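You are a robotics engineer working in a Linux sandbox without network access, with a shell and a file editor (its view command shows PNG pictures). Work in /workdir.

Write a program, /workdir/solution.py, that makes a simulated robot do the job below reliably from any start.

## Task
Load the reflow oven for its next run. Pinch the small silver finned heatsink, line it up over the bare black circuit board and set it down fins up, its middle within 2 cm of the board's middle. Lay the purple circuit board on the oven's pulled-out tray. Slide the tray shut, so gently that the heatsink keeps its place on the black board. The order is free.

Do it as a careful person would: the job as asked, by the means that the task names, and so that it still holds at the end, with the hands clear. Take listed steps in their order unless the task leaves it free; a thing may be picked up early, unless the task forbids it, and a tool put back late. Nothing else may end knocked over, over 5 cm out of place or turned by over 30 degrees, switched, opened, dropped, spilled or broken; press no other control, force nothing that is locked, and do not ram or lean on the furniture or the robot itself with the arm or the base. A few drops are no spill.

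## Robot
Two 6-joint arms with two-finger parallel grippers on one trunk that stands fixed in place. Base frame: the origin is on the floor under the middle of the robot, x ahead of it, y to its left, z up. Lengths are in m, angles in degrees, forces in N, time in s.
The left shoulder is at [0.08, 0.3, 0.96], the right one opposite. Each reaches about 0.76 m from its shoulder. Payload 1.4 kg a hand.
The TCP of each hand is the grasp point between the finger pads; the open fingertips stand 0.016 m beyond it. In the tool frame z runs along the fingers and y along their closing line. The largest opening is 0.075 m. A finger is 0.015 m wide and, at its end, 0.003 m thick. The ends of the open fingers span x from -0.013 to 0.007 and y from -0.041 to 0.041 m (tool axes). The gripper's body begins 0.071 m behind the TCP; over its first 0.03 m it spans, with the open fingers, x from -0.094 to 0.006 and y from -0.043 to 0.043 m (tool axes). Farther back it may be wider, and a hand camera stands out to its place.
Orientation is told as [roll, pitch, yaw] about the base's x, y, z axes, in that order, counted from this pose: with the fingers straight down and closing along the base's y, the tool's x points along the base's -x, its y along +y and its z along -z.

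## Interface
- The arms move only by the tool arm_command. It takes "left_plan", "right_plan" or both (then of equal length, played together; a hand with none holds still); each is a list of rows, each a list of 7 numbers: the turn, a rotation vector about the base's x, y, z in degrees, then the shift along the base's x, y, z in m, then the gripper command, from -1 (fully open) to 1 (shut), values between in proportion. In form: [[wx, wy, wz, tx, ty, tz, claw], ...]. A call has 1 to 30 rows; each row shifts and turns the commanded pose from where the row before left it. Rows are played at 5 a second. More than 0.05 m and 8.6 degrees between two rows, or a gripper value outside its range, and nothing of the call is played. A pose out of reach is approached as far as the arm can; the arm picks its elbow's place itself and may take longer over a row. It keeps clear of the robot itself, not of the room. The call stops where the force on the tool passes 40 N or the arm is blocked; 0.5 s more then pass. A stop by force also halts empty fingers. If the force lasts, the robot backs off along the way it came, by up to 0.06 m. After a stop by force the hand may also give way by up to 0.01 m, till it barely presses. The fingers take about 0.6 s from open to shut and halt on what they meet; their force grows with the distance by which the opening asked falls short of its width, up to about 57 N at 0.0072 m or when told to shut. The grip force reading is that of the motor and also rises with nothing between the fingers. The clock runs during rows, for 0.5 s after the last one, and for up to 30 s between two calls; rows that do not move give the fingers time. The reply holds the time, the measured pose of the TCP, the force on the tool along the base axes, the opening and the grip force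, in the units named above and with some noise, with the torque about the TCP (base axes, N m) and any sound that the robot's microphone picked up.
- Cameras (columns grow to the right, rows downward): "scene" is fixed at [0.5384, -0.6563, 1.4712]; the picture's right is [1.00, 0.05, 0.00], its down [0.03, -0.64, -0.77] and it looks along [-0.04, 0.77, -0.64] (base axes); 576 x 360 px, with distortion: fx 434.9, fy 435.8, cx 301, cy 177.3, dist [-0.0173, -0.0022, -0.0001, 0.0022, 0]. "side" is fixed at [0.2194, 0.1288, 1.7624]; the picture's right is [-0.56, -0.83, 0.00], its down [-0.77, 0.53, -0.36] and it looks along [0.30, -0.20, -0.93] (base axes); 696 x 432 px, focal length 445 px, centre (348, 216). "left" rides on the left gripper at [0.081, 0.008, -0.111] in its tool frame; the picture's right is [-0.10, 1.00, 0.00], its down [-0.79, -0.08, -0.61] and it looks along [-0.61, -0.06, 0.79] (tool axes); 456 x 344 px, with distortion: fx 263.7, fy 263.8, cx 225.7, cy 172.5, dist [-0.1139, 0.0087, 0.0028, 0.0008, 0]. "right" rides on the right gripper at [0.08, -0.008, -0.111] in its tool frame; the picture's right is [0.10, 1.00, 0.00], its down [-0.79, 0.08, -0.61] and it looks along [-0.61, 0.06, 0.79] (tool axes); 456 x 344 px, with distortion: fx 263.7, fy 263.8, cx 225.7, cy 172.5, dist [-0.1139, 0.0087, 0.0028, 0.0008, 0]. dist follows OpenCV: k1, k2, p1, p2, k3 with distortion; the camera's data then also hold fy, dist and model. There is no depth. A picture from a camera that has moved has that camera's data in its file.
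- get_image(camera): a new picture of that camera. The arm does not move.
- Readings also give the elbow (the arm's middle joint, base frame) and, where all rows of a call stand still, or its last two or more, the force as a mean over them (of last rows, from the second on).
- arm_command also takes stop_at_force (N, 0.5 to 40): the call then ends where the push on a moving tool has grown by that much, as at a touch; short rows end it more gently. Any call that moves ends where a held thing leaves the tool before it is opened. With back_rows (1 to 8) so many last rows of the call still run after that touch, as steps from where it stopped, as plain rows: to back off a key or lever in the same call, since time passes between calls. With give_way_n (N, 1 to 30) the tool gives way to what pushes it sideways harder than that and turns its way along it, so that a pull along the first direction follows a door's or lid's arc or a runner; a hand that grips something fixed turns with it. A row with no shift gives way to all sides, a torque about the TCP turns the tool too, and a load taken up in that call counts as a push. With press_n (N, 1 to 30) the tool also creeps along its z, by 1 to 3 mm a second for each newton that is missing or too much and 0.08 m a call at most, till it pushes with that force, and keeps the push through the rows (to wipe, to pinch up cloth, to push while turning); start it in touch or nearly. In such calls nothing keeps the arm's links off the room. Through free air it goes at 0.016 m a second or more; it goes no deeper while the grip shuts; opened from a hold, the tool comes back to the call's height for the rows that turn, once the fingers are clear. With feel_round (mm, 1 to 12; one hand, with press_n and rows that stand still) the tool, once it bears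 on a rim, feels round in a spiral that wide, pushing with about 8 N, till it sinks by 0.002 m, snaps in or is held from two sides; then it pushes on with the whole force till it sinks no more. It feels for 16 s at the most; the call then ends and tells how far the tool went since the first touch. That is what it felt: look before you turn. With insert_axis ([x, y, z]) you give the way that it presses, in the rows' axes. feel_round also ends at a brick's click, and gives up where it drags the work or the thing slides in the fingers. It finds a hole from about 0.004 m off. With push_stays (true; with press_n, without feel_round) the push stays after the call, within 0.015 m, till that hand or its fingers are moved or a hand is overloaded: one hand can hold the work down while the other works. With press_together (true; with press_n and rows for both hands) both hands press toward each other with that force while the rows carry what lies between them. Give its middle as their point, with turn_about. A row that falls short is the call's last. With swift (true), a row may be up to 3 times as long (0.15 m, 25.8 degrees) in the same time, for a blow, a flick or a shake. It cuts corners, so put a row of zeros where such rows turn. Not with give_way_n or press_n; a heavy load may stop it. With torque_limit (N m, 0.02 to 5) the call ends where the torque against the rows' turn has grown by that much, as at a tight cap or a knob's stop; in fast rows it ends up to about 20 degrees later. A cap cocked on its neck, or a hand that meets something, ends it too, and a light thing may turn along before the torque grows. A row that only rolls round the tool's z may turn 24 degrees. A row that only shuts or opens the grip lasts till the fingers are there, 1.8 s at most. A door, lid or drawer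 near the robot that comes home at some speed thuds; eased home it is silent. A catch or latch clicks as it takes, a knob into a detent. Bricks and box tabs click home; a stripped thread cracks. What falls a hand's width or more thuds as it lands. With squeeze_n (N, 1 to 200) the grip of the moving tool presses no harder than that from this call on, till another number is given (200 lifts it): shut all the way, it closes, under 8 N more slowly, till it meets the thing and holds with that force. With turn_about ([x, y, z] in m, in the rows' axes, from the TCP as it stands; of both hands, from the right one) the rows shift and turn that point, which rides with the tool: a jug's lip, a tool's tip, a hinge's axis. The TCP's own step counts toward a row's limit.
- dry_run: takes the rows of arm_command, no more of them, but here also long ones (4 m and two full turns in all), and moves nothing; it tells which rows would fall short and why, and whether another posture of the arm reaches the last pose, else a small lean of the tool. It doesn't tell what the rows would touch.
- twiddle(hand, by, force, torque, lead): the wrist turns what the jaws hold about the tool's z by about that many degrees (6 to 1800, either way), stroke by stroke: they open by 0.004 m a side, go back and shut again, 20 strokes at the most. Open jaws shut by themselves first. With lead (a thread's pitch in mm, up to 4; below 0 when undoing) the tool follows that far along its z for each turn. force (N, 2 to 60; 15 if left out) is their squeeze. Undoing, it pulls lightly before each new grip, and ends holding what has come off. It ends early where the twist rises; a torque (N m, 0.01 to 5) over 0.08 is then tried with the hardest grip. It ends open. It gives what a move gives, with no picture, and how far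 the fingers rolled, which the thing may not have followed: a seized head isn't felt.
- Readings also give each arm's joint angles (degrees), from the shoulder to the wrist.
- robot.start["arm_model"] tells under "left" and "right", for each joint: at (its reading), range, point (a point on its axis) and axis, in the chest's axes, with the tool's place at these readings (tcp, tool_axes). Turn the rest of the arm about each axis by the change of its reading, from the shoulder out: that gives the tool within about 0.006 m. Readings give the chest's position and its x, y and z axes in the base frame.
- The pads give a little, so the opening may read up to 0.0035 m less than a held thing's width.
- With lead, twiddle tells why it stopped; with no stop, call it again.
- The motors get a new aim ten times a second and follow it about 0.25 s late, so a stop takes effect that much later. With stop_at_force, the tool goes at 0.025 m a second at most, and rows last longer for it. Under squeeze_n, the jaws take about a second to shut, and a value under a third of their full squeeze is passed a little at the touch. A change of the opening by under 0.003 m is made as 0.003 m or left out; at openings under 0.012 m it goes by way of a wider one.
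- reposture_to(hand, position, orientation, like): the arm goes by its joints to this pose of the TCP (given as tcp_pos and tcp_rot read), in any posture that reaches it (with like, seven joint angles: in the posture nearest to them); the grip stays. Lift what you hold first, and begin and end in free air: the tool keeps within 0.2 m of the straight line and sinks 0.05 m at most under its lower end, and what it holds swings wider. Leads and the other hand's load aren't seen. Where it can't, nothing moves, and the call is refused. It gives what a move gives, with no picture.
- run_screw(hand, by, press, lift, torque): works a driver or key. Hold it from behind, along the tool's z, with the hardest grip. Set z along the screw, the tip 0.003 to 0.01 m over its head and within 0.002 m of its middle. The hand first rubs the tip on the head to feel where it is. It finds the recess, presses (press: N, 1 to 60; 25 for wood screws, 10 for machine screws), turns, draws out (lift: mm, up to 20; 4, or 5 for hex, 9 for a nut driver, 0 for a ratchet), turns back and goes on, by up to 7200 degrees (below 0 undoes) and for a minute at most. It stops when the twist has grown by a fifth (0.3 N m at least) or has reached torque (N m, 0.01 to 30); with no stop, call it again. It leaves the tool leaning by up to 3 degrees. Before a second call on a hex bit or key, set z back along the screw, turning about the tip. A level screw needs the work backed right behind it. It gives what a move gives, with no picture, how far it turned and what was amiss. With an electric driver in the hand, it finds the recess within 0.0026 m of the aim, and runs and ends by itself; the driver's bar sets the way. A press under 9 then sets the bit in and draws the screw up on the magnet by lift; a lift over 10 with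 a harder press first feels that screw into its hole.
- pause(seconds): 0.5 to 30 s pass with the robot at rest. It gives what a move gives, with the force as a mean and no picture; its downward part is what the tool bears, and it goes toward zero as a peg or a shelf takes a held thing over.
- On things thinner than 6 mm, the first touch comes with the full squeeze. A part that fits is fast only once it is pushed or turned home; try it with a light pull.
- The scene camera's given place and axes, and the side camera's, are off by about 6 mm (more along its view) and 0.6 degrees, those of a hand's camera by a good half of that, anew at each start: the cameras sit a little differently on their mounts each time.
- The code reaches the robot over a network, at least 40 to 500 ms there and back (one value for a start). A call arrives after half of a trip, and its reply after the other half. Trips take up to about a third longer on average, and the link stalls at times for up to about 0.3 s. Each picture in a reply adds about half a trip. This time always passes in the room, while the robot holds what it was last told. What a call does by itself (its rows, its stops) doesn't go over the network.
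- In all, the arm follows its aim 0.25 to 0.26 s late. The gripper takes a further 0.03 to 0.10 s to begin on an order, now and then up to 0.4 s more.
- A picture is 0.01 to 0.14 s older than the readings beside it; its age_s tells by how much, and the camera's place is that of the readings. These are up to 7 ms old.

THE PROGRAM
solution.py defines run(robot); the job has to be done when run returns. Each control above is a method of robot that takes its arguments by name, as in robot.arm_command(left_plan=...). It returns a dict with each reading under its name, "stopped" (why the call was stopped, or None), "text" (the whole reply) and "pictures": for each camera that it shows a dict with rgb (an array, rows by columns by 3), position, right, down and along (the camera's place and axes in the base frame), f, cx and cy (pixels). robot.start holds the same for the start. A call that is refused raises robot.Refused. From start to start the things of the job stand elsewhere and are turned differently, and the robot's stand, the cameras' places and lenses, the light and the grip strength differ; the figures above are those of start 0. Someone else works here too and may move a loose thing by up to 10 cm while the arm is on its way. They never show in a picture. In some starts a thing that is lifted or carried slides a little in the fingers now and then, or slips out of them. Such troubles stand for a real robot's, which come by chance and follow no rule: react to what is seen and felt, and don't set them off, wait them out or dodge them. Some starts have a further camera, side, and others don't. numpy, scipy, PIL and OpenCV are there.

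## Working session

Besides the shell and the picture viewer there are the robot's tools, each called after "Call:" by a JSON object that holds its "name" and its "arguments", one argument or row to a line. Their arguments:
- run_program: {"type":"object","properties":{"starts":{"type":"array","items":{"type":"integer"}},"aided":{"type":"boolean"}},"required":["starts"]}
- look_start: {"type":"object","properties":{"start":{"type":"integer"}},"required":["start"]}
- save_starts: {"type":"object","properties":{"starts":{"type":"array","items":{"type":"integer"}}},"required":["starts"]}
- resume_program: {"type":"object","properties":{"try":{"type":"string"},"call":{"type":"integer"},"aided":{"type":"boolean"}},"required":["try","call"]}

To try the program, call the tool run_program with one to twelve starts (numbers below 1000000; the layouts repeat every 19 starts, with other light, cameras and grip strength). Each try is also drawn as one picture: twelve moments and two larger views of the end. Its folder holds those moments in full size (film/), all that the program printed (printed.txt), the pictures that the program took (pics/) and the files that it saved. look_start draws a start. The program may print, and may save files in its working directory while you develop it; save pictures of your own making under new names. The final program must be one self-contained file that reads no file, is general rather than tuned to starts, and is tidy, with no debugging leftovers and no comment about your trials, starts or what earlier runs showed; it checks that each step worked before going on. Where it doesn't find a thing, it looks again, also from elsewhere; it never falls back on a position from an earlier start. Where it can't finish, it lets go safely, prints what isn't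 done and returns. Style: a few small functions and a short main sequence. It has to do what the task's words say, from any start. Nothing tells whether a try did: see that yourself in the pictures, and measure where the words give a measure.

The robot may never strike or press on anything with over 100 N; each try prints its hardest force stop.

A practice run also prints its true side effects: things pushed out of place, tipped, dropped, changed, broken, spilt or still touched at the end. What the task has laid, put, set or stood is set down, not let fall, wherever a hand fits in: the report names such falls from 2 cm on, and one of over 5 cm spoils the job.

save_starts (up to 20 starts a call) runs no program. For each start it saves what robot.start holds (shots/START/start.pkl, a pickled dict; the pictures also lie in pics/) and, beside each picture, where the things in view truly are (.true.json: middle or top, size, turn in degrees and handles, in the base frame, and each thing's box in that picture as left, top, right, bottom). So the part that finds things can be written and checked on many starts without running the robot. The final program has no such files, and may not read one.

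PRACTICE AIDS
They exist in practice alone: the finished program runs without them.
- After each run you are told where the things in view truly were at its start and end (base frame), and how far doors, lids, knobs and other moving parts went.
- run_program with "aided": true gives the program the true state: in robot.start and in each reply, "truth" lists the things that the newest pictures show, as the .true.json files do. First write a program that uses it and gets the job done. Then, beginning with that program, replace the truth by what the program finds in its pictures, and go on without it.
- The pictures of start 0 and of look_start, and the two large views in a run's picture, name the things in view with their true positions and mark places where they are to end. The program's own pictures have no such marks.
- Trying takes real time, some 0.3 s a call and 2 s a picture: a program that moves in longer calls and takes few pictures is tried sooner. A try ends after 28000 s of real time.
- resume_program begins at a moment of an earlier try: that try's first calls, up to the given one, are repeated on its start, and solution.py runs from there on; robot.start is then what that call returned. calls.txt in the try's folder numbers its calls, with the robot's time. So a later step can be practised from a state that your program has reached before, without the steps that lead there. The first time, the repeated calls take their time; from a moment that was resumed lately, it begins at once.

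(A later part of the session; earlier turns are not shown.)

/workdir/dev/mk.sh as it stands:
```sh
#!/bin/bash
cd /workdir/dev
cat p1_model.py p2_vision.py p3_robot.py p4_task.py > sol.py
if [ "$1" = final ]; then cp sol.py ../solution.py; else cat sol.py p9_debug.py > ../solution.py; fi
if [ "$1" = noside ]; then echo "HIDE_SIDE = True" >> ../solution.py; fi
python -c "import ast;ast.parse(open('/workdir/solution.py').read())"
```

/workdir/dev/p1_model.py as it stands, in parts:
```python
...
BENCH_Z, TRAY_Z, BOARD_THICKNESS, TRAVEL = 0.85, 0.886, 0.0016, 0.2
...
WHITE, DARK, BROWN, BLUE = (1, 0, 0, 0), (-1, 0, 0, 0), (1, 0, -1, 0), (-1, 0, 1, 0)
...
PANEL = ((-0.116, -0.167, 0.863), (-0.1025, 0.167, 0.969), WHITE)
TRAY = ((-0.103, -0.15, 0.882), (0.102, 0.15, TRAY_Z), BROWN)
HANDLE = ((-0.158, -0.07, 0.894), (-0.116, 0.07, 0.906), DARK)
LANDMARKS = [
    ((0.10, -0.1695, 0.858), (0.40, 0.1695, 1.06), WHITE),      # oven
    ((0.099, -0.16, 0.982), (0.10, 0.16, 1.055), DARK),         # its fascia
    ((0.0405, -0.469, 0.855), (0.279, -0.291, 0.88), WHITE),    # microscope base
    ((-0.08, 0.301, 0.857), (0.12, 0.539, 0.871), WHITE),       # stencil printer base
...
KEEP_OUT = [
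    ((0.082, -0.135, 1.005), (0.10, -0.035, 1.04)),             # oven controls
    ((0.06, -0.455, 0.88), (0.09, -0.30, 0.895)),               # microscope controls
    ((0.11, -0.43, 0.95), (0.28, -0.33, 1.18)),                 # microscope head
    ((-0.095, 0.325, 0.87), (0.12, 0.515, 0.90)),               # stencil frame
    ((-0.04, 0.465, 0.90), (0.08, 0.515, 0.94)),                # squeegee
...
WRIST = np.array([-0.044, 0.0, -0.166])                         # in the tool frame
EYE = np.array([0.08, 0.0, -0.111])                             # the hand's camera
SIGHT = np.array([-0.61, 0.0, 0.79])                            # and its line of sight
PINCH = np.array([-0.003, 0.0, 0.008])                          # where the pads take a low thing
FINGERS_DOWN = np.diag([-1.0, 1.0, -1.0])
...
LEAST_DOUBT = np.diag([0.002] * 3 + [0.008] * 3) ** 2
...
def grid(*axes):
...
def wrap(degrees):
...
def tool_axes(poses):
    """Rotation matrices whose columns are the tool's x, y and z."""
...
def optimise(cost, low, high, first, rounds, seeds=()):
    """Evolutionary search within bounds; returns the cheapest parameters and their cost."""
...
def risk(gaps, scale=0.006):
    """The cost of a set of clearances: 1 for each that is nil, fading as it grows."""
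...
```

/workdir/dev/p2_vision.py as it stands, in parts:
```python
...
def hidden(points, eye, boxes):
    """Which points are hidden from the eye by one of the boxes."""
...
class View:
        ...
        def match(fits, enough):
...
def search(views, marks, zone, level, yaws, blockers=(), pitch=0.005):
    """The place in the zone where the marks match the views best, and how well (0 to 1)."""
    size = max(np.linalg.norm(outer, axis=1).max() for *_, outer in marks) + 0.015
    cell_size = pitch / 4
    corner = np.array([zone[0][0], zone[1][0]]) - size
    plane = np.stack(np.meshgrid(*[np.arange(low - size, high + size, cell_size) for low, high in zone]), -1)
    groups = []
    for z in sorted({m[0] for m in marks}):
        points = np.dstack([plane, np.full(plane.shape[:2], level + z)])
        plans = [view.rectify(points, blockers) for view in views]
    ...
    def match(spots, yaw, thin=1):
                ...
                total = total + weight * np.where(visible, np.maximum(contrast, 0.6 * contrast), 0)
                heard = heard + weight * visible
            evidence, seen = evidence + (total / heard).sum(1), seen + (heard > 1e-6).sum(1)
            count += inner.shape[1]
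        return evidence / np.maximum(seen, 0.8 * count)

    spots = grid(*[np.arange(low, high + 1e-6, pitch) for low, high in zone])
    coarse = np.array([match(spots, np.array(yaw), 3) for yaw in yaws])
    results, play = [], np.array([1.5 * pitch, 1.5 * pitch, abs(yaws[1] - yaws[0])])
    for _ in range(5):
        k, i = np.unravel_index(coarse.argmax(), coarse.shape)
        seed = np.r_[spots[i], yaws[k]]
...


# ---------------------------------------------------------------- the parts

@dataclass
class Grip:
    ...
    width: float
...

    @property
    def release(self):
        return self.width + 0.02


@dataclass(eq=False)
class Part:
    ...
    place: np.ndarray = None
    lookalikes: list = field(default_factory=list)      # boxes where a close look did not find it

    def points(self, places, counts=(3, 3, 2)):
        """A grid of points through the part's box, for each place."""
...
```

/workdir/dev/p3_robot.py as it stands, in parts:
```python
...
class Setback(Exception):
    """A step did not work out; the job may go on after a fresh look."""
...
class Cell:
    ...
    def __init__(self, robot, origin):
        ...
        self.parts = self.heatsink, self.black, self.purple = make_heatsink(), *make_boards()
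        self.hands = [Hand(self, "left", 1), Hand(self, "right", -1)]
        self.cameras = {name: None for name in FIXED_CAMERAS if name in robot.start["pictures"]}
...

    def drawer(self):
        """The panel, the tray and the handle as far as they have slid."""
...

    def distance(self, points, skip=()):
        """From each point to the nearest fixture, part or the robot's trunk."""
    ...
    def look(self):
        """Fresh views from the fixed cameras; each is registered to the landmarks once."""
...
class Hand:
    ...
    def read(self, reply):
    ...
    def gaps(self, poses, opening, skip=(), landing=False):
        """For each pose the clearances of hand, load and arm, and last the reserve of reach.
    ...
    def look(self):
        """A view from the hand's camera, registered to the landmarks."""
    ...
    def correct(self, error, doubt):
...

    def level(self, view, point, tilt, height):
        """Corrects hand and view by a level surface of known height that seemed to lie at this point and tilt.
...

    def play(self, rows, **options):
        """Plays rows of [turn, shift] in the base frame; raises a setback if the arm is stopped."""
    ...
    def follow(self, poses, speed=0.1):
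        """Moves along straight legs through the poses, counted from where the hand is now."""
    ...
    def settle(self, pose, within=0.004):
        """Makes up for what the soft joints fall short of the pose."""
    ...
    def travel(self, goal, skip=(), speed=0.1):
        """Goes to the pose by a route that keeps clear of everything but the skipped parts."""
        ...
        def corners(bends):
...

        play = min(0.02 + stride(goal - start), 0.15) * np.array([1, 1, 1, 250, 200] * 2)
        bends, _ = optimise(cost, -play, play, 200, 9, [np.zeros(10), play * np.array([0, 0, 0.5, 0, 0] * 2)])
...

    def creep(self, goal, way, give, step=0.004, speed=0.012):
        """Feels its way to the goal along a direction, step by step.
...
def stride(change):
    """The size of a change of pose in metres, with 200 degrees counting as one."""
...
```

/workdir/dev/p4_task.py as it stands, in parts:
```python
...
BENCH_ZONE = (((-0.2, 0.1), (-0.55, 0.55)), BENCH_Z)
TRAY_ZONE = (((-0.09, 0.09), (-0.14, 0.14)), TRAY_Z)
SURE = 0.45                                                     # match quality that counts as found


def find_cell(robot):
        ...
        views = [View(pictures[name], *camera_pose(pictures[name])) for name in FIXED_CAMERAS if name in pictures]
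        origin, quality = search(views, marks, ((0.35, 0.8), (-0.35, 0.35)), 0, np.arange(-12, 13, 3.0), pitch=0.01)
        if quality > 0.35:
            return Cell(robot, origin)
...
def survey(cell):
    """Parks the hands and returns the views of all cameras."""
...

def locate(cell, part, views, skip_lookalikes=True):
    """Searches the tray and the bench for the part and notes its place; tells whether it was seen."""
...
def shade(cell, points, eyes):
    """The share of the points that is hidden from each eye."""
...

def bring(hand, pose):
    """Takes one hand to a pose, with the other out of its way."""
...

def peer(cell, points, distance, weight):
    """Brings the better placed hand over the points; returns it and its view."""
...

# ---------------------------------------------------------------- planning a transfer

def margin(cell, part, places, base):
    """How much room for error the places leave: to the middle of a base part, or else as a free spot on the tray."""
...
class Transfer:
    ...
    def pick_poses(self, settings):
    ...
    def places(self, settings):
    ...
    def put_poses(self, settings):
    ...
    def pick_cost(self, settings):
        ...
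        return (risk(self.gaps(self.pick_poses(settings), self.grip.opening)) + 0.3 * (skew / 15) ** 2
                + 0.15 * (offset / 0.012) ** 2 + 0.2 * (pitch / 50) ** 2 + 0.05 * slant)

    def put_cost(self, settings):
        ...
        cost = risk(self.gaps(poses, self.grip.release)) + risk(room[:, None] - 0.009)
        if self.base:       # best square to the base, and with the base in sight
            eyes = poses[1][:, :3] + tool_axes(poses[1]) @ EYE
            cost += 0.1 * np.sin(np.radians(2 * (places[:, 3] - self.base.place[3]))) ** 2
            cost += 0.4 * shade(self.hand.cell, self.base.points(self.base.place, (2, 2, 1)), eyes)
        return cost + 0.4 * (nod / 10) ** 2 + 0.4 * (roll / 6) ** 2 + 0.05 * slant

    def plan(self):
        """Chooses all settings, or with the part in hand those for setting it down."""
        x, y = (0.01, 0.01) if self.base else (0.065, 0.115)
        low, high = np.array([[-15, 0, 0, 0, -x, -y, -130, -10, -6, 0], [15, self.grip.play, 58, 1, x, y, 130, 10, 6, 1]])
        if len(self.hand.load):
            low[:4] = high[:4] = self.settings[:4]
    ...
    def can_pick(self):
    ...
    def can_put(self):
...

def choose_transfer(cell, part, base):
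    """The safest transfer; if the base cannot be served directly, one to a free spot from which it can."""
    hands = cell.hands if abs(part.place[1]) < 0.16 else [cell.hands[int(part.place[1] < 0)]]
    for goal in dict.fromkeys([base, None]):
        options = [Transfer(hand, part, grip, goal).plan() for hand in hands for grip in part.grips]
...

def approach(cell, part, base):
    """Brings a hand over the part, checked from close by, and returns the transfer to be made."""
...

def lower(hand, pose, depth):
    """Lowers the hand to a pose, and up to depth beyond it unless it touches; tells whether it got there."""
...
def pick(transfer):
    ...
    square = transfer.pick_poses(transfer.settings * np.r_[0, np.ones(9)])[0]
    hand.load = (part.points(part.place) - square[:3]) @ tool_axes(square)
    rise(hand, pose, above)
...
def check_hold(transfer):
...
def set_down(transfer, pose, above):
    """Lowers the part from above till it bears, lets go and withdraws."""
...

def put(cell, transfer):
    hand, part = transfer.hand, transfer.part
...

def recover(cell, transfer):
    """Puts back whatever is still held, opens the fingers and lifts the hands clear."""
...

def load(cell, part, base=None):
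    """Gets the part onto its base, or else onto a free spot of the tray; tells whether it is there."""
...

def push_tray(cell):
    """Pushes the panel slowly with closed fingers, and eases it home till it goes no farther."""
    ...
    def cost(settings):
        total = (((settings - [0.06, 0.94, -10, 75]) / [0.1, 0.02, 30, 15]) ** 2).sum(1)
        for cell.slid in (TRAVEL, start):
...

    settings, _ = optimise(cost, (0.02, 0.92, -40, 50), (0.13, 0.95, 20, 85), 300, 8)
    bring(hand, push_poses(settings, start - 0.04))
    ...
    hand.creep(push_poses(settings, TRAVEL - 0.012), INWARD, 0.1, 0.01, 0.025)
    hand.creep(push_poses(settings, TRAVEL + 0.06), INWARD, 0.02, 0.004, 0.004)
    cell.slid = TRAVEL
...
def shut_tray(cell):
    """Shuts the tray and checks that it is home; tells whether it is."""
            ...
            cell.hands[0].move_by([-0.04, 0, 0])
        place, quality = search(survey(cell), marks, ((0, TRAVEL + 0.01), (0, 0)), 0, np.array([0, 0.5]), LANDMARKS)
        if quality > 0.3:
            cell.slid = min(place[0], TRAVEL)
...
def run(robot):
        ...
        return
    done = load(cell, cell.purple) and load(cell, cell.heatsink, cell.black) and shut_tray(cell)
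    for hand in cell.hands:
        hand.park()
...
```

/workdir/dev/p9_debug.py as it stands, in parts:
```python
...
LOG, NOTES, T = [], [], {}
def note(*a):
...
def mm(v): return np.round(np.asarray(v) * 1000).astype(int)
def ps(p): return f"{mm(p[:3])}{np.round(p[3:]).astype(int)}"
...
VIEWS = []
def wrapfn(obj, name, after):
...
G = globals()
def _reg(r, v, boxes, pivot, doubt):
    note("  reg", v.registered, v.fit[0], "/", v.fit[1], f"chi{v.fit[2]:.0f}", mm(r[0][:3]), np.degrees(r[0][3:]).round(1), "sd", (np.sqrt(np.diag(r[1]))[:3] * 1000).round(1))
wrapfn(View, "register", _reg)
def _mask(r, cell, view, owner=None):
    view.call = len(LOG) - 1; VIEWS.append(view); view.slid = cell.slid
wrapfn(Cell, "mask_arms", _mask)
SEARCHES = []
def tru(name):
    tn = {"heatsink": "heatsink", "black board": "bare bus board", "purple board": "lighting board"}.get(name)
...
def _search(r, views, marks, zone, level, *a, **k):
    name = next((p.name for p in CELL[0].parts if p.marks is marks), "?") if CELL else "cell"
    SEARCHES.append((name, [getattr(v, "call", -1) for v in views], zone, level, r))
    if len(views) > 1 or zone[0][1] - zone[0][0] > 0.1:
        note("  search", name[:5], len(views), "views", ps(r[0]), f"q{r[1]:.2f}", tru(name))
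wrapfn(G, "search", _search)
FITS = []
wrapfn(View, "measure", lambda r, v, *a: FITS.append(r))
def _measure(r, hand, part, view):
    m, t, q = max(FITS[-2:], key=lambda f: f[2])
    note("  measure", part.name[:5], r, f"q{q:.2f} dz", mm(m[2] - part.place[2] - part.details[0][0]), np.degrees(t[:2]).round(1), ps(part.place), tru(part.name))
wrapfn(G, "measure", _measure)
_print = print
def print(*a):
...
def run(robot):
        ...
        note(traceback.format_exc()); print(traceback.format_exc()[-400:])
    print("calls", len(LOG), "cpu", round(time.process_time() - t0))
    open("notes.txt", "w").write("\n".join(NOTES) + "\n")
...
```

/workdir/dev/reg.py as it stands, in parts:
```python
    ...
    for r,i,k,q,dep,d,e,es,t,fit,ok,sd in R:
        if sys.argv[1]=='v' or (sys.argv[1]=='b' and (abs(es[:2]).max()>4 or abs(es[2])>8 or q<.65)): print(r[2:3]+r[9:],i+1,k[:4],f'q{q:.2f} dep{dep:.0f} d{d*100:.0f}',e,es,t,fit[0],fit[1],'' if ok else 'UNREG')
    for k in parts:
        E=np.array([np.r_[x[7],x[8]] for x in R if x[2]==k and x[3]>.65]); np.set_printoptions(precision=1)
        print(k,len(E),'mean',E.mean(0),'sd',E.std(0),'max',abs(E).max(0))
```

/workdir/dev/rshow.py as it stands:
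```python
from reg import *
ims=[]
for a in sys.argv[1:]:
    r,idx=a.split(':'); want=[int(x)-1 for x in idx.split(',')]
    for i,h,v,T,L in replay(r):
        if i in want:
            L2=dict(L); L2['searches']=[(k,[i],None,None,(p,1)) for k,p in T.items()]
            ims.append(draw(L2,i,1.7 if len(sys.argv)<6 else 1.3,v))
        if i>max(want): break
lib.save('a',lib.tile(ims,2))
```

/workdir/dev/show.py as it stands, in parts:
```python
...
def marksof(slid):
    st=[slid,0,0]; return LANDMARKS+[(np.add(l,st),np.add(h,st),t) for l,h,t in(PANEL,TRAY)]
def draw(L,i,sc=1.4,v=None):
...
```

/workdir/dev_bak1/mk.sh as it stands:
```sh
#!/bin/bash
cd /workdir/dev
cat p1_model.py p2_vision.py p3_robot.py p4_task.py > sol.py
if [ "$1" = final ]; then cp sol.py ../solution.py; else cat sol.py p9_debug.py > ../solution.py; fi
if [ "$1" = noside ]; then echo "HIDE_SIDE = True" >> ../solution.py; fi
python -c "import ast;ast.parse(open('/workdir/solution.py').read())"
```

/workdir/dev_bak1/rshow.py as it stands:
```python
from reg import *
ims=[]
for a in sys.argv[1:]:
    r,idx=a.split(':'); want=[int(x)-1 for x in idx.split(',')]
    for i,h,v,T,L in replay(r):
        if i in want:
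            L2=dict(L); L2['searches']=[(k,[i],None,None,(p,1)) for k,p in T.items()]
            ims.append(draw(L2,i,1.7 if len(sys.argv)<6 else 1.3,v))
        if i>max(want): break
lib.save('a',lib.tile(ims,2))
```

View /workdir/view/a.png

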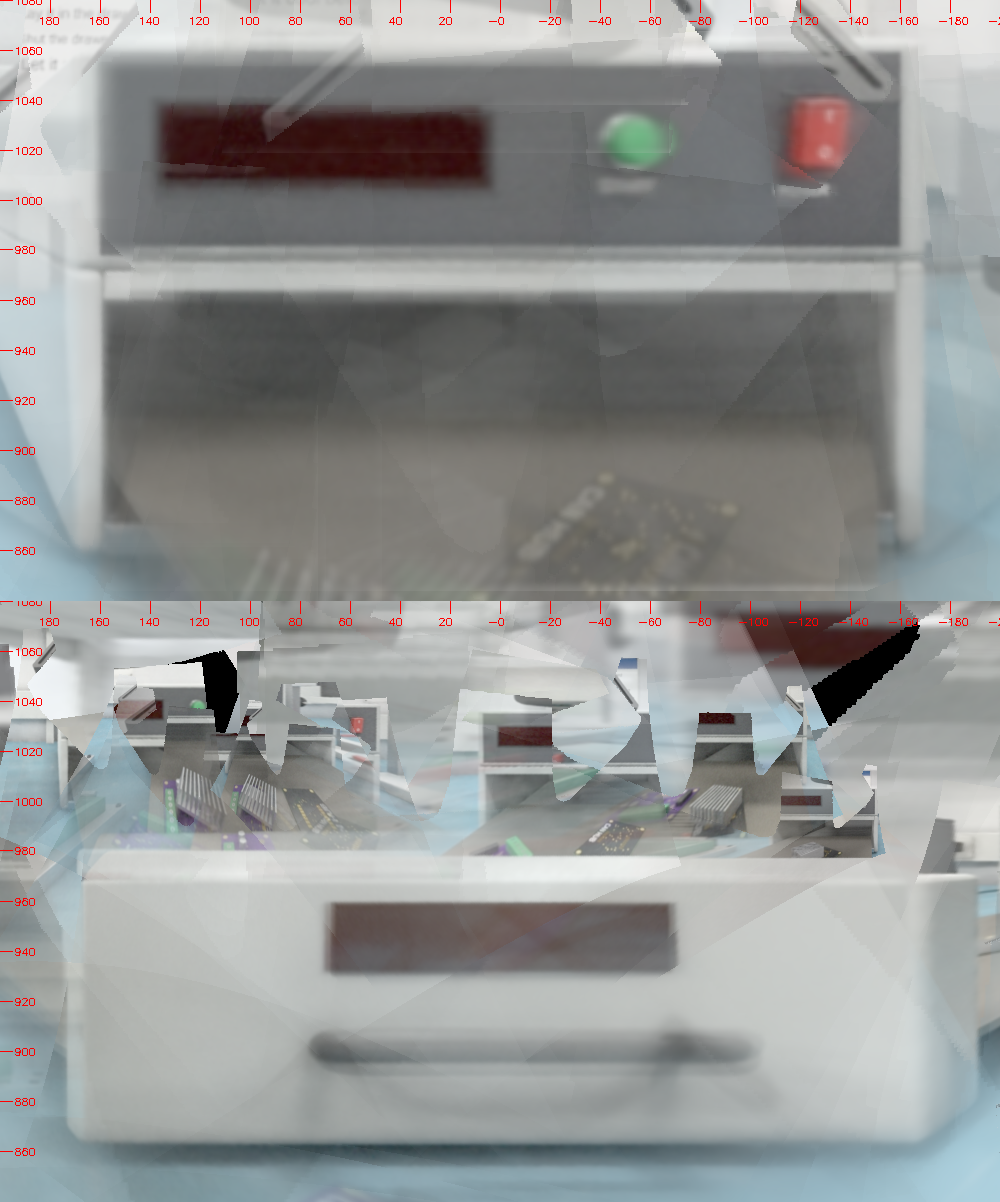

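```bash
cd /workdir/dev && python - <<'E'
s=open('p1_model.py').read()
s=s.replace('''LANDMARKS = [
''','''WINDOW = ((-0.1165, -0.069, 0.932), (-0.116, 0.069, 0.959), DARK)
OVEN_FRONT = [
    ((0.0995, -0.16, 0.981), (0.10, 0.16, 1.0545), DARK),       # fascia
    ((0.099, 0.003, 1.006), (0.10, 0.136, 1.038), DARK),        # display
    ((0.0995, -0.158, 0.884), (0.10, 0.158, 0.962), DARK),      # mouth
]
LANDMARKS = [
''').replace('''    ((0.099, -0.16, 0.982), (0.10, 0.16, 1.055), DARK),         # its fascia
''','')
open('p1_model.py','w').write(s)
s=open('p3_robot.py').read()
a=s.index('    def drawer(self)'); b=s.index('    def distance(self, points, skip')
s=s[:a]+'''    def on_drawer(self, *boxes):
        """The boxes as far as the drawer has slid."""
        step = [self.slid, 0, 0]
        return [(np.add(low, step), np.add(high, step), tint) for low, high, tint in boxes]

    def landmarks(self):
        return LANDMARKS + OVEN_FRONT + self.on_drawer(PANEL, TRAY, WINDOW)

    def fixtures(self):
        return LANDMARKS + KEEP_OUT + self.on_drawer(PANEL, TRAY, HANDLE)

'''+s[b:]
open('p3_robot.py','w').write(s)
s=open('show.py').read()
s=s.replace("return LANDMARKS+[(np.add(l,st),np.add(h,st),t) for l,h,t in(PANEL,TRAY)]","return LANDMARKS+OVEN_FRONT+[(np.add(l,st),np.add(h,st),t) for l,h,t in(PANEL,TRAY,WINDOW)]")
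open('show.py','w').write(s)
s=open('reg.py').read()
s=s.replace("(abs(es[:2]).max()>4 or abs(es[2])>8 or q<.65))","(abs(es[:2]).max()>4 or abs(es[2])>9) and q>.65 and d<.25)").replace("fit[0],fit[1],","fit[0],fit[1],sd,").replace("x[2]==k and x[3]>.65","x[2]==k and x[3]>.65 and x[5]<.25")
open('reg.py','w').write(s)
E
./mk.sh; time OMP_NUM_THREADS=1 python reg.py b 005 006
```

```text
510 10 purp q0.98 dep39 d20 [ 6.  0. -8.] [-1. -2. 10.] [-2. -0. -0.] 81 152 [1. 1. 1.] 
616 41 blac q1.00 dep44 d23 [ 0. -2.  4.] [ 1.  4. -2.] [ 1. -1.  0.] 190 280 [1. 1. 1.] 
616 72 blac q0.90 dep20 d20 [ -1. -14.   3.] [ -2.  -2. -14.] [-0. -1.  1.] 86 146 [2. 5. 1.] 
616 129 blac q0.88 dep19 d21 [ -0. -15.   3.] [ -1.  -2. -15.] [-0. -1.  1.] 92 163 [2. 5. 0.] 
65 61 heat q1.00 dep33 d20 [ 8.  5. -3.] [-3.  2.  9.] [1. 0. 0.] 81 193 [2. 2. 2.] 
65 92 purp q0.73 dep17 d22 [ -7. -12.   4.] [ -5.   0. -13.] [-2.  3.  1.] 112 216 [1. 2. 1.] 
65 97 blac q0.92 dep21 d20 [ -2. -18.   4.] [ 11.  -1. -15.] [-0. -0. -1.] 119 239 [1. 2. 0.] 
65 97 purp q0.79 dep17 d24 [ -0. -13.   3.] [  2.  -1. -13.] [ 0. -0. -1.] 119 239 [1. 2. 0.] 
65 102 purp q0.75 dep18 d22 [-10. -22.   8.] [ -7.   0. -24.] [-4.  4.  1.] 129 244 [1. 2. 1.] 
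65 156 blac q0.90 dep20 d19 [ 6. -5.  3.] [ 8.  3. -1.] [-0. -1.  1.] 117 247 [1. 1. 0.] 
65 156 purp q0.79 dep17 d24 [ 4. -4.  0.] [ 4. -1. -3.] [ 0. -1.  2.] 117 247 [1. 1. 0.] 
65 161 purp q0.78 dep16 d21 [ -7. -20.   6.] [ -4.  -0. -22.] [-2.  3.  2.] 111 228 [1. 2. 0.] 
65 194 heat q0.95 dep27 d23 [-2. -8.  4.] [ 6.  1. -7.] [ 2. -0.  1.] 176 320 [0. 1. 1.] 
65 194 purp q0.73 dep32 d23 [ -5. -13.   7.] [  1.  -1. -16.] [-2. -4. -1.] 176 320 [0. 1. 1.] 
67 84 purp q0.66 dep17 d20 [-2.  5.  4.] [-3.  5.  3.] [-1.  0. -1.] 114 217 [1. 1. 1.] 
heatsink 23 mean [ 0.5  1.6  0.1  0.7 -0.6 -0.2] sd [2.1 0.8 3.8 1.3 1.1 0.8] max [6.3 3.3 9.3 4.6 3.5 1.9]
black board 17 mean [ 1.8  1.5 -4.9 -0.1 -0.5  0.3] sd [3.2 1.8 5.2 0.6 0.4 0.6] max [11.2  4.1 14.9  1.2  1.4  1.3]
purple board 35 mean [-0.4  1.4 -3.5 -0.4  0.1  0. ] sd [2.1 1.4 6.8 1.  1.3 0.7] max [ 7.2  4.7 24.3  3.6  4.5  2. ]
real	0m19.885s
user	0m37.151s
sys	0m1.755s
```

```bash
cd /workdir/dev && for s in 16 5; do echo == $s; grep -E "measure (black|heats)|plan right|lower right" ../runs/006_start$s/notes.txt | cut -c1-170 | tail -11; done; python rshow.py 006_start16:129 006_start5:161,194 005_start10:10
```

```text
== 16
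[62] lower right [ -87 -311  873][-31  48   0] off [-1  0 -2][0 0 0]
[72]   measure black False q0.42 dz 2 [-0.2 -0.6] [-29 -35 886][-131] true [-29 -35 887][-132]
[91] lower right [ -87 -311  873][-31  48   0] off [ 2  0 -8][0 1 0]
[103] plan right heatsink base head 180 [ 2.163  0.005 48.608  0.279  0.004 -0.001 93.489  5.415 -0.655  0.994] cost 1.69 gaps 16 14
[106]   measure heats True q0.62 dz 1 [0.1 1.3] [ -62 -315  850][145] true [ -65 -322  861][146]
[110]   measure heats False q0.21 dz 0 [ 0.1 -0.2] [ -62 -315  850][145] true [ -65 -322  861][146]
[119] lower right [ -73 -308  873][-33  49   0] off [-1  0 -4][0 0 0]
[129]   measure black False q0.38 dz 1 [ 0.1 -0.7] [-29 -35 886][-131] true [-29 -35 887][-132]
[142] lower right [-25 -49 910][92 54  0] off [-1  0 -3][0 0 0]
[151]   measure heats True q0.87 dz 1 [-0.3 -0.9] [-26 -22 888][-91] true [-26 -23 899][-92]
[151]   measure black False q0.00 dz 0 [0. 0.] [-29 -35 886][-131] true [-29 -35 887][-132]
== 5
[102]   measure black True q0.57 dz 5 [-0.5 -1. ] [ 46  -2 886][158] true [ 43  -6 887][158]
[120] lower right [  -4 -345  873][ 3 49  0] off [ 3 -1 -4][0 1 0]
[132] plan right heatsink base head 270 [ 0.405  0.007 47.697  0.517 -0.008  0.003 52.397  3.16  -6.     0.579] cost 3.08 gaps 16 6
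[134]   measure heats True q0.79 dz 3 [-0.1  0.5] [  16 -350  850][90] true [  16 -352  861][-89]
[138]   measure heats True q0.64 dz 1 [0.3 0.7] [  15 -352  850][90] true [  16 -352  861][-89]
[146] lower right [  -1 -352  873][ 0 48  0] off [ 1  0 -1][0 0 0]
[156]   measure black True q0.46 dz 5 [-0.8 -0.7] [ 52 -12 886][-22] true [ 43  -6 887][158]
[161]   measure black True q0.51 dz 5 [-0.2 -1.8] [ 51 -11 886][-23] true [ 43  -6 887][158]
[181] lower right [ 31 -21 910][40 55 -6] off [0 3 0][0 1 1]
[194]   measure heats True q0.54 dz 4 [ 1.6 -0.4] [ 40  -6 888][-226] true [ 38  -3 899][-46]
[194]   measure black True q0.71 dz 0 [-0.4 -2.2] [ 49  -5 886][-23] true [ 43  -6 887][158]
```

View /workdir/view/a.png

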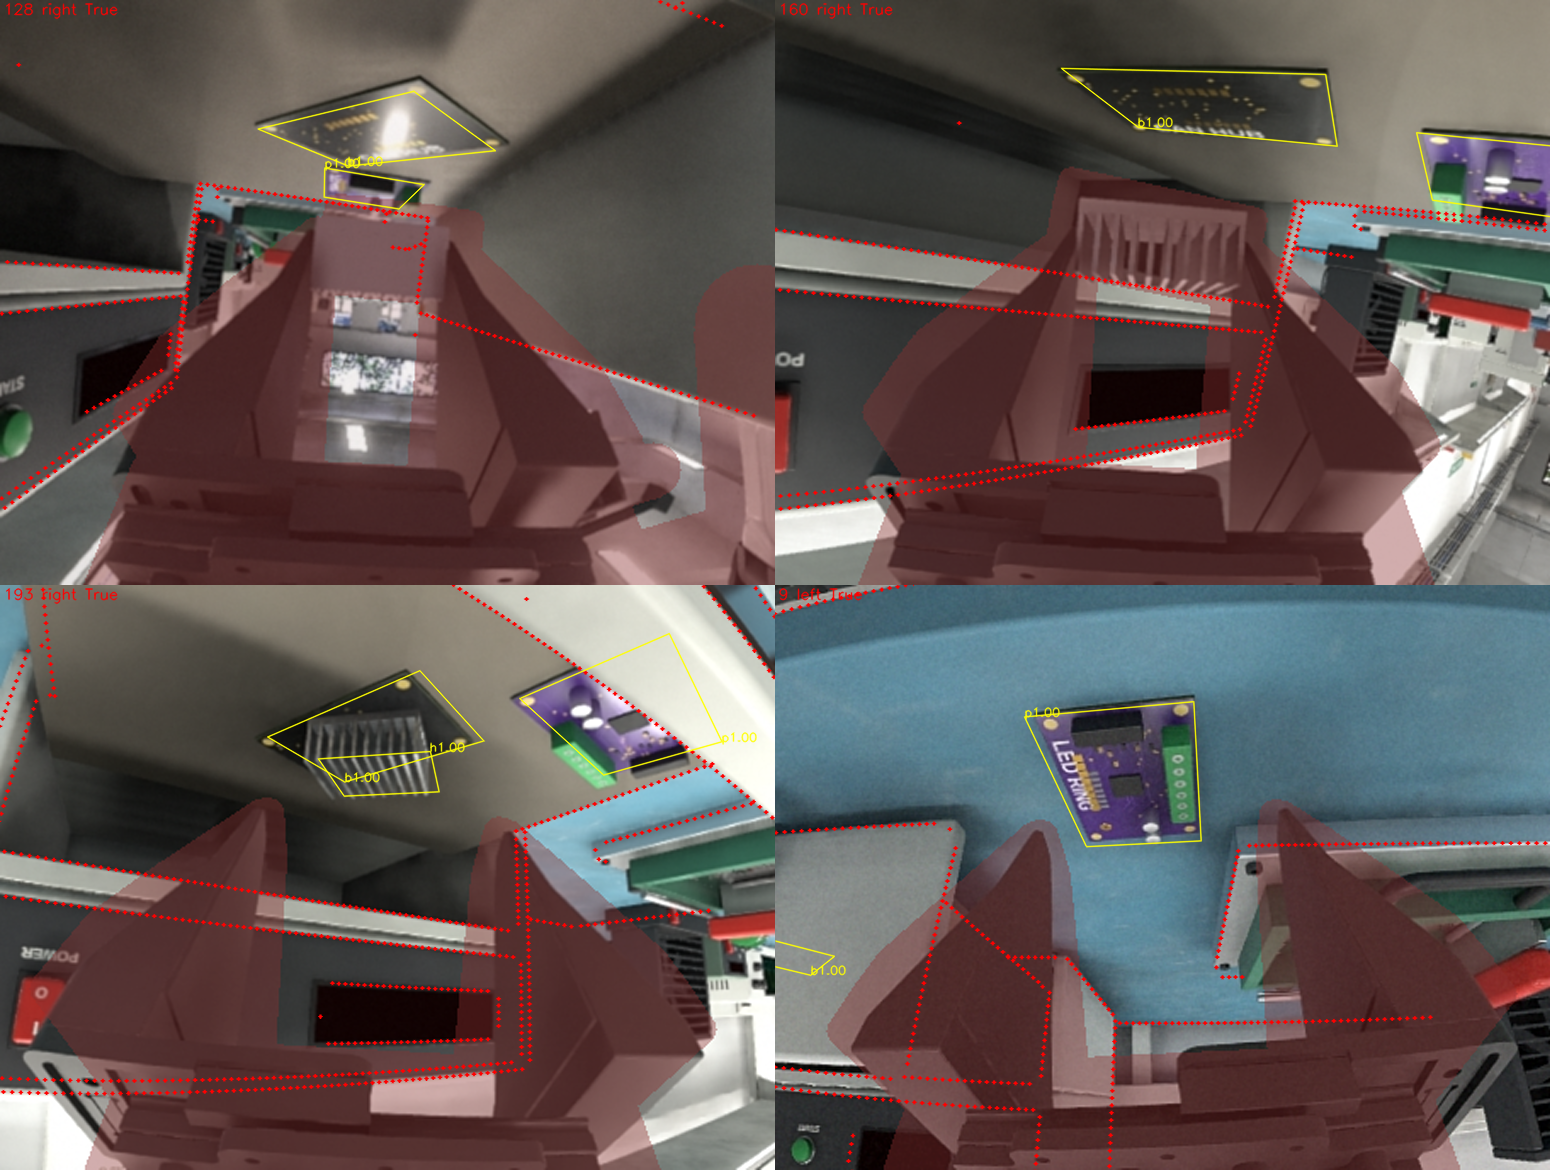

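```bash
cd /workdir/dev && python - <<'E'
import re
def sub(fn,a,b,new,incl=False):
    s=open(fn).read(); i=s.index(a); j=s.index(b,i) if b else len(s); open(fn,'w').write(s[:i]+new+s[j:])
def rep(fn,a,b):
    s=open(fn).read(); assert a in s,a; open(fn,'w').write(s.replace(a,b))

rep('p1_model.py','''EYE = np.array([0.08, 0.0, -0.111])                             # the hand's camera
SIGHT = np.array([-0.61, 0.0, 0.79])                            # and its line of sight
''','''EYE = np.array([0.08, 0.0, -0.111])                             # the hand's camera
EYE_AXES = np.array([[0, 0.79, -0.61], [1, 0, 0], [0, 0.61, 0.79]])     # across, away from the fingers, along
''')

# search: return candidates
rep('p2_vision.py','"""The place in the zone where the marks match the views best, and how well (0 to 1)."""','"""The places in the zone where the marks match the views, each with its quality (0 to 1), best first."""')
sub('p2_vision.py','    results, play = [], np.array([1.5 * pitch','\n\n# ---------------------------------------------------------------- the parts','''    found, play = [], np.array([1.5 * pitch, 1.5 * pitch, abs(yaws[1] - yaws[0])])
    for _ in range(8):
        k, i = np.unravel_index(coarse.argmax(), coarse.shape)
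        seed = np.r_[spots[i], yaws[k]]
        (x, y, yaw), cost = optimise(lambda p: -match(p[:, :2], p[:, 2]), seed - play, seed + play, 200, 5, [seed])
        found.append((np.array([x, y, level, wrap(yaw)]), -cost))
        coarse[np.ix_(abs(wrap(yaws - yaws[k])) < 40, np.linalg.norm(spots - spots[i], axis=1) < 0.02)] = -1
    return sorted(found, key=lambda candidate: -candidate[1])
''')
rep('p2_vision.py','''    lookalikes: list = field(default_factory=list)      # boxes where a close look did not find it
''','''    base: "Part" = None                             # what it belongs on, if not the bare tray
    delivered: bool = False                         # whether a hand has set it down there
    misses: list = field(default_factory=list)      # places where a close look did not find it

    def missed(self, place):
        return sum(np.linalg.norm(place[:2] - miss[:2]) < 0.025 for miss in self.misses)
''')

sub('p3_robot.py','    def level(self','    def play(self','''    def align(self, point, tilt, sight, expected):
        """Corrects the hand by a level surface that seemed to lie at this point and tilt, and not as expected.

        The surface may itself have moved sideways, the more likely the larger the surprise. Returns where it lies.
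        """
        surprise = np.r_[expected - point, -tilt[:2]]
        wander = max(0.003, surprise[:2] @ surprise[:2] / 0.04) ** 2
        noise = np.diag([wander + 1e-6, wander + 1e-6, 1e-6, 0.02 ** 2, 0.02 ** 2])
        noise[:3, :3] += 0.0025 ** 2 * np.outer(sight, sight)
        slope, doubt = np.eye(6)[:5], 4 * self.doubt + LEAST_DOUBT
        slope[:3, 3:] = np.cross(point - self.tcp, np.eye(3))
        trust = np.linalg.inv(slope @ doubt @ slope.T + noise)
        gain = doubt @ slope.T @ trust
        self.correct(gain @ surprise, doubt - gain @ slope @ doubt)
        return expected[:2] - wander * (trust @ surprise)[:2]

''')
sub('p3_robot.py','        play = min(0.02 + stride(goal - start)','    def creep(self','''        for least_play, effort in ((0.02, 200), (0.08, 400), (0.15, 800)):
            play = min(least_play + stride(goal - start), 0.15) * np.array([1, 1, 1, 250, 200] * 2)
            bends, _ = optimise(cost, -play, play, effort, 9, [np.zeros(10), play * ([0, 0, 0.5, 0, 0] * 2)])
            route = corners(bends)[0]
            least = self.gaps(blend @ route, self.opening, skip).min(1)
            if least.min() > min(least[0], least[-1], 0.004) - 0.004:
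                self.follow(route[1:], speed)
                return self.settle(goal)
        raise Setback(f"no clear way for the {self.name} hand")

''')
rep('p3_robot.py','''        self.hands = [Hand''','''        self.heatsink.base = self.black
        self.hands = [Hand''')
E
python - <<'E'
import numpy as np
l=np.array([.1,.2,.3]); w=np.array([.01,-.02,.03]); print(np.cross(l,np.eye(3))@w, np.cross(w,l))
E
```

```text
[-1.2000000e-02 -6.9388939e-21  4.0000000e-03] [-0.012  0.     0.004]
```

```bash
cd /workdir/dev && cat > ed.py <<'E'
def sub(fn,a,b,new):
    s=open(fn).read(); i=s.index(a); j=s.index(b,i) if b else len(s); open(fn,'w').write(s[:i]+new+s[j:])
def rep(fn,a,b):
    s=open(fn).read(); assert a in s,a; open(fn,'w').write(s.replace(a,b))
E
python - <<'E'
from ed import *
F='p4_task.py'
rep(F,'''SURE = 0.45                                                     # match quality that counts as found
''','''SEEN, MEASURED = 0.45, 0.68                                     # the match it takes from afar, and from close by
''')
rep(F,'''        origin, quality = search(views, marks, ((0.35, 0.8), (-0.35, 0.35)), 0, np.arange(-12, 13, 3.0), pitch=0.01)
''','''        origin, quality = search(views, marks, ((0.35, 0.8), (-0.35, 0.35)), 0, np.arange(-12, 13, 3.0), pitch=0.01)[0]
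''')
sub(F,'def locate(','def bring(','''def locate(cell, part, views):
    """Searches the tray and the bench for the part and notes its place; tells whether it was seen."""
    zones = [TRAY_ZONE] if part is cell.black else [TRAY_ZONE, BENCH_ZONE]
    taken = [cell.purple] if part is not cell.purple and cell.purple.place is not None else []
    found = [(quality - 0.08 * part.missed(place), place) for zone in zones
             for place, quality in search(views, part.marks, *zone, part.yaws, cell.fixtures())
             if all(other.distance(place[:3]) > 0.005 for other in taken)]
    quality, place = max(found, key=lambda candidate: candidate[0], default=(0, None))
    if quality >= SEEN:
        part.place = place
    return quality >= SEEN


def measure(hand, part, view):
    """Measures the part from close by, near where it is thought to be; tells whether it is there."""
    fixtures, (x, y, level, expected_yaw) = hand.cell.fixtures(), part.place
    zone = (x - 0.025, x + 0.025), (y - 0.025, y + 0.025)
    guesses = [part.place, search([view], part.marks, zone, level, part.yaws, fixtures)[0][0]]
    fits = [(*view.measure(part.details, guess, fixtures), guess[3]) for guess in guesses]
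    middle, turn, quality, yaw = max(fits, key=lambda fit: fit[2])
    if quality < MEASURED - 0.05 * part.missed(part.place):
        hand.poor_views.append(view.eye)
        return False
    spot = hand.align(middle, turn, view.eye, np.array([x, y, level + part.details[0][0]]))
    turned = (yaw + np.degrees(turn[2]) - expected_yaw + part.period / 2) % part.period - part.period / 2
    part.place = np.r_[spot, level, expected_yaw + turned]
    return True


def confirm(hand, part):
    """Measures the part from where the hand is; gives up the step if it is not there."""
    if not measure(hand, part, hand.look()):
        part.misses.append(part.place)
        raise Setback(f"the {part.name} is not where it seemed to be")


def in_sight(points):
    """Tool-frame points as the hand's camera sees them: tangents across, and away from the fingers."""
    local = (points - EYE) @ EYE_AXES
    return local[..., :2] / np.maximum(local[..., 2:], 1e-3)


def viewpoint(hand, points, near, distance=0.2, weight=4):
    """A pose, not far from a given one, from which the hand's camera looks down on the points; and its cost."""
    target, held = points.mean(0), in_sight(np.vstack([hand.load, [0, 0, 0]]))

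    def cost(free):
        poses = np.c_[free, np.zeros(len(free))]
        axes = tool_axes(poses)
        eyes = poses[:, :3] + axes @ EYE
        seen = in_sight((points - poses[:, None, :3]) @ axes)
        lost = (((seen > held.min(0) - 0.04) & (seen < held.max(0) + 0.04)).all(-1)
                | (abs(seen - (0, 0.33)) > (0.7, 0.23)).any(-1)
                | hidden(points + 0 * eyes[:, None], eyes[:, None] - (0, 0, 0.01), hand.cell.fixtures()))
        span = np.linalg.norm(target - eyes, axis=1)
        depression = np.degrees(np.arcsin((eyes[:, 2] - target[2]) / span))
        tried = sum(np.exp(-((eyes - eye) ** 2).sum(1) / 0.05 ** 2) for eye in hand.poor_views)
        return (risk(hand.gaps(poses, hand.opening), 0.009) + 4 * lost.mean(1) + 2 * tried
                + (((seen.mean(1) - (0, 0.3)) / (0.5, 0.3)) ** 2).sum(1) + (np.maximum(42 - depression, 0) / 15) ** 2
                + (3 * (span / distance - 1)) ** 2 + weight * stride(poses - near))

    low, high = np.r_[target + [-0.3, -0.3, 0.05], -110, 0], np.r_[target + [0.1, 0.3, 0.3], 110, 60]
    best, least = optimise(cost, low, high, 1200, 14, [near[:5] + [0, 0, 0.03, 0, -10]])
    return np.r_[best, 0], least


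''')
sub(F,'def peer(','# ---------------------------------------------------------------- planning a transfer','''def hover(cell, points, distance):
    """Brings the better placed hand to where it sees the points, and returns it."""
    options = [(*viewpoint(hand, points, hand.pose, distance, 0.5), hand) for hand in cell.hands]
    pose, _, hand = min(options, key=lambda option: option[1])
    bring(hand, pose)
    return hand


def find(cell, part, views):
    """Finds the part in the given views, or else looks for it from nearer by."""
    if locate(cell, part, views):
        return
    spots = [(0, -0.06, TRAY_Z), (0, 0.06, TRAY_Z)]
    if part is not cell.black:
        spots += [(-0.08, y, BENCH_Z) for y in (-0.24, -0.42, 0.24, 0.42)] + [(-0.17, 0, BENCH_Z)]
    last = part.place[:3] if part.place is not None else (-0.08, 0.3 if part is cell.purple else -0.3, BENCH_Z)
    for spot in sorted(spots, key=lambda point: np.linalg.norm(np.subtract(point, last))):
        hand = hover(cell, spot + grid((-0.04, 0, 0.04), (-0.04, 0, 0.04), (0.01,)), 0.26)
        view = hand.look()
        if locate(cell, part, [view]):
            return
        hand.poor_views.append(view.eye)
    raise Setback(f"the {part.name} is nowhere to be seen")


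''')
rep(F,'''        if self.base:       # best square to the base, and with the base in sight
            eyes = poses[1][:, :3] + tool_axes(poses[1]) @ EYE
            cost += 0.1 * np.sin(np.radians(2 * (places[:, 3] - self.base.place[3]))) ** 2
            cost += 0.4 * shade(self.hand.cell, self.base.points(self.base.place, (2, 2, 1)), eyes)
''','''        if self.base:       # best square to the base
            cost += 0.1 * np.sin(np.radians(2 * (places[:, 3] - self.base.place[3]))) ** 2
''')
rep(F,"+ 0.15 * (offset / 0.012) ** 2 +","+ 0.15 * (offset / self.grip.play) ** 4 +")
rep(F,'''        low, high = np.array([[-15, 0, 0, 0, -x, -y, -130, -10, -6, 0], [15, self.grip.play, 58, 1, x, y, 130, 10, 6, 1]])
''','''        low = np.array([-15, 0, 0, 0, -x, -y, -130, -10, -6, 0])
        high = np.array([15, 1.5 * self.grip.play, 58, 1, x, y, 130, 10, 6, 1])
''')
rep(F,'def choose_transfer(cell, part, base):','def choose_transfer(cell, part):')
rep(F,'dict.fromkeys([base, None])','dict.fromkeys([part.base, None])')
sub(F,'def approach(','def lower(','''def approach(cell, part):
    """Brings a hand near the part, checks it from close by, and returns the transfer to be made."""
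    for _ in range(3):
        transfer, planned = choose_transfer(cell, part), part.place
        above = transfer.pick_poses(transfer.settings)[1]
        bring(transfer.hand, viewpoint(transfer.hand, part.points(planned), above)[0])
        confirm(transfer.hand, part)
        if stride(part.place - planned) < 0.03 and transfer.can_pick():
            return transfer
    raise Setback(f"the {part.name} does not stay where it was seen")


''')
rep(F,'''    hand.load = (part.points''','''    part.delivered = False
    hand.load = (part.points''')
sub(F,'def put(','def recover(','''def carry(cell, transfer, pose):
    """Carries the part to a pose and takes bearings from the black board; tells whether it was measured."""
    hand = transfer.hand
    hand.travel(pose, [transfer.part], 0.07)
    check_hold(transfer)
    if measure(hand, cell.black, hand.look()):
        return True
    locate(cell, cell.black, cell.look())
    return False


def put(cell, transfer):
    """Carries the part to the tray, lines it up and sets it down."""
    hand, part, black = transfer.hand, transfer.part, cell.black
    for _ in range(3):
        for _ in range(2):
            above = transfer.put_poses(transfer.settings)[1]
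            if carry(cell, transfer, viewpoint(hand, black.points(black.place), above)[0]):
                break
        if not transfer.plan().can_put():
            raise Setback(f"there is no room to set the {part.name} down")
        planned = black.place
        carry(cell, transfer, transfer.put_poses(transfer.settings)[1])
        if np.linalg.norm(black.place[:2] - planned[:2]) < 0.01:
            set_down(transfer, *transfer.put_poses(transfer.settings))
            part.place, part.delivered = transfer.places(transfer.settings), transfer.base is part.base
            return
    raise Setback(f"the place for the {part.name} keeps changing")


''')
sub(F,'def load(','def push_tray(','''def misplaced(cell, room):
    """Looks at everything afresh; returns the parts that do not lie where they belong with this much room."""
    views = survey(cell)
    find(cell, cell.purple, views)
    find(cell, cell.heatsink, views)
    (locate if cell.heatsink.delivered else find)(cell, cell.black, views)
    parts = [part for part in (cell.purple, cell.heatsink) if margin(cell, part, part.place, part.base) < room]
    if cell.heatsink not in parts and not cell.heatsink.delivered:
        confirm(hover(cell, cell.heatsink.points(cell.heatsink.place), 0.2), cell.heatsink)
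        cell.heatsink.delivered = True
    return parts


def load_tray(cell):
    """Moves one part after the other till both are seen in place; returns those that are not."""
    transfer, parts = None, [cell.purple, cell.heatsink]
    for room in [0.005] * 8 + [0.002] * 6:
        try:
            recover(cell, transfer)
            parts = misplaced(cell, room)
            if not parts:
                break
            transfer = approach(cell, parts[0])
            pick(transfer)
            put(cell, transfer)
        except Setback as setback:
            print(f"Looking again: {setback}.")
    recover(cell, transfer)
    return parts


''')
rep(F,"[0.06, 0.94, -10, 75]) / [0.1, 0.02, 30, 15]","[0.1, 0.945, -10, 80]) / [0.05, 0.02, 30, 10]")
rep(F,"(0.02, 0.92, -40, 50), (0.13, 0.95, 20, 85)","(0.085, 0.92, -40, 50), (0.14, 0.95, 20, 85)")
rep(F,"INWARD, 0.02, 0.004, 0.004)","INWARD, 0.012, 0.003, 0.003)")
rep(F,"np.array([0, 0.5]), LANDMARKS)\n","np.array([0, 0.5]), LANDMARKS)[0]\n")
rep(F,"    done = load(cell, cell.purple) and load(cell, cell.heatsink, cell.black) and shut_tray(cell)\n","    done = not load_tray(cell) and shut_tray(cell)\n")
rep('p2_vision.py','''    def missed(self, place):''','''    @property
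    def yaws(self):
        return np.arange(0, self.period, 12.0)

    def missed(self, place):''')
rep('p3_robot.py','def align(self, point, tilt, sight, expected):','def align(self, point, tilt, eye, expected):')
rep('p3_robot.py','''        surprise = np.r_[expected - point, -tilt[:2]]
''','''        surprise, sight = np.r_[expected - point, -tilt[:2]], (point - eye) / np.linalg.norm(point - eye)
''')
rep('p3_robot.py','that seemed to lie at this point and tilt, and not as expected.','that seemed, from the eye, to lie at this point and tilt.')
D='p9_debug.py'
sub(D,'def _reg(','SEARCHES = []','''def _reg(r, v, boxes, pivot, doubt):
    VIEWS[-1] = r[0]
    note("  reg", v.registered, v.fit[0], "/", v.fit[1], f"chi{v.fit[2]:.0f}", mm(r[1][:3]), np.degrees(r[1][3:]).round(1), "sd", (np.sqrt(np.diag(r[2]))[:3] * 1000).round(1))
wrapfn(View, "register", _reg)
def _mask(r, cell, view, owner=None):
    view.call = len(LOG) - 1; VIEWS.append(view); view.slid = cell.slid
wrapfn(Cell, "mask_arms", _mask)
''')
rep(D,"    SEARCHES.append((name,","    second = next((q for p, q in r if np.linalg.norm(p[:2] - r[0][0][:2]) > 0.025), 0); r = r[0]\n    SEARCHES.append((name,")
rep(D,'''f"q{r[1]:.2f}", tru(name))''','''f"q{r[1]:.2f} next{second:.2f}", tru(name))''')
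sub(D,'def _measure(','wrapfn(G, "measure"','''def _measure(r, hand, part, view):
    m, t, q = max(FITS[-2:], key=lambda f: f[2]); d = np.linalg.norm(m - view.eye)
    note("  measure", part.name[:5], r, f"q{q:.2f} dep{np.degrees(np.arcsin((view.eye[2] - m[2]) / d)):.0f} d{d * 100:.0f} moved", mm(np.r_[part.place[:2], part.place[2] + part.details[0][0]] - m), np.degrees(t[:2]).round(1), ps(part.place), tru(part.name))
''')
rep(D,'''    print("calls", len(LOG)''','''    note("END", *[n[:5] + " " + tru(n) for n in ("heatsink", "black board", "purple board")])
    print("calls", len(LOG)''')
E
./mk.sh; cat tp.py | head -40
```

```text
import lib, sys, time
from sol import *
np.set_printoptions(suppress=True,linewidth=200,precision=3)
class R: pass
def mm(v): return np.round(np.asarray(v)*1000).astype(int)
def mkcell(s):
    d,th=lib.load(s); t=np.array(th['reflow oven tray']['top'])*[1,1,0]
    r=R(); r.start=d; c=Cell(r,np.r_[t,0])
    for p,n,z in zip(c.parts,('heatsink','bare bus board','lighting board'),(BENCH_Z,TRAY_Z,BENCH_Z)):
        p.place=np.r_[(np.array(th[n]['centre'])-t)[:2],z,th[n]['yaw']]
    return c
if __name__=='__main__':
  for s in map(int,sys.argv[1:]) if sys.argv[1:] else range(19):
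    c=mkcell(s)
    for p,b in((c.purple,None),(c.heatsink,c.black)):
        t0=time.time()
        try:
            t=choose_transfer(c,p,b); S=t.settings
            print(s,p.name[:4],t.hand.name[0],'base' if t.base else 'free','h',t.grip.heading,'pick yaw %4.0f skew %3.0f off %2.0f pit %2.0f sl %.1f |'%(t.pick_poses(S)[0][3],S[0],S[1]*1e3,S[2],S[3]),mm(S[4:6]),'yaw %4.0f nod %2.0f roll %2.0f sl %.1f'%tuple(S[6:]),f'cost {t.cost:.2f}',mm(t.gaps(t.pick_poses(S),t.grip.opening).min()),mm(t.gaps(t.put_poses(S),t.grip.release).min()),'room',mm(margin(c,p,t.places(S),t.base)),f'{time.time()-t0:.1f}s')
            p.place=t.places(S)
        except Setback as e: print(s,e)
```

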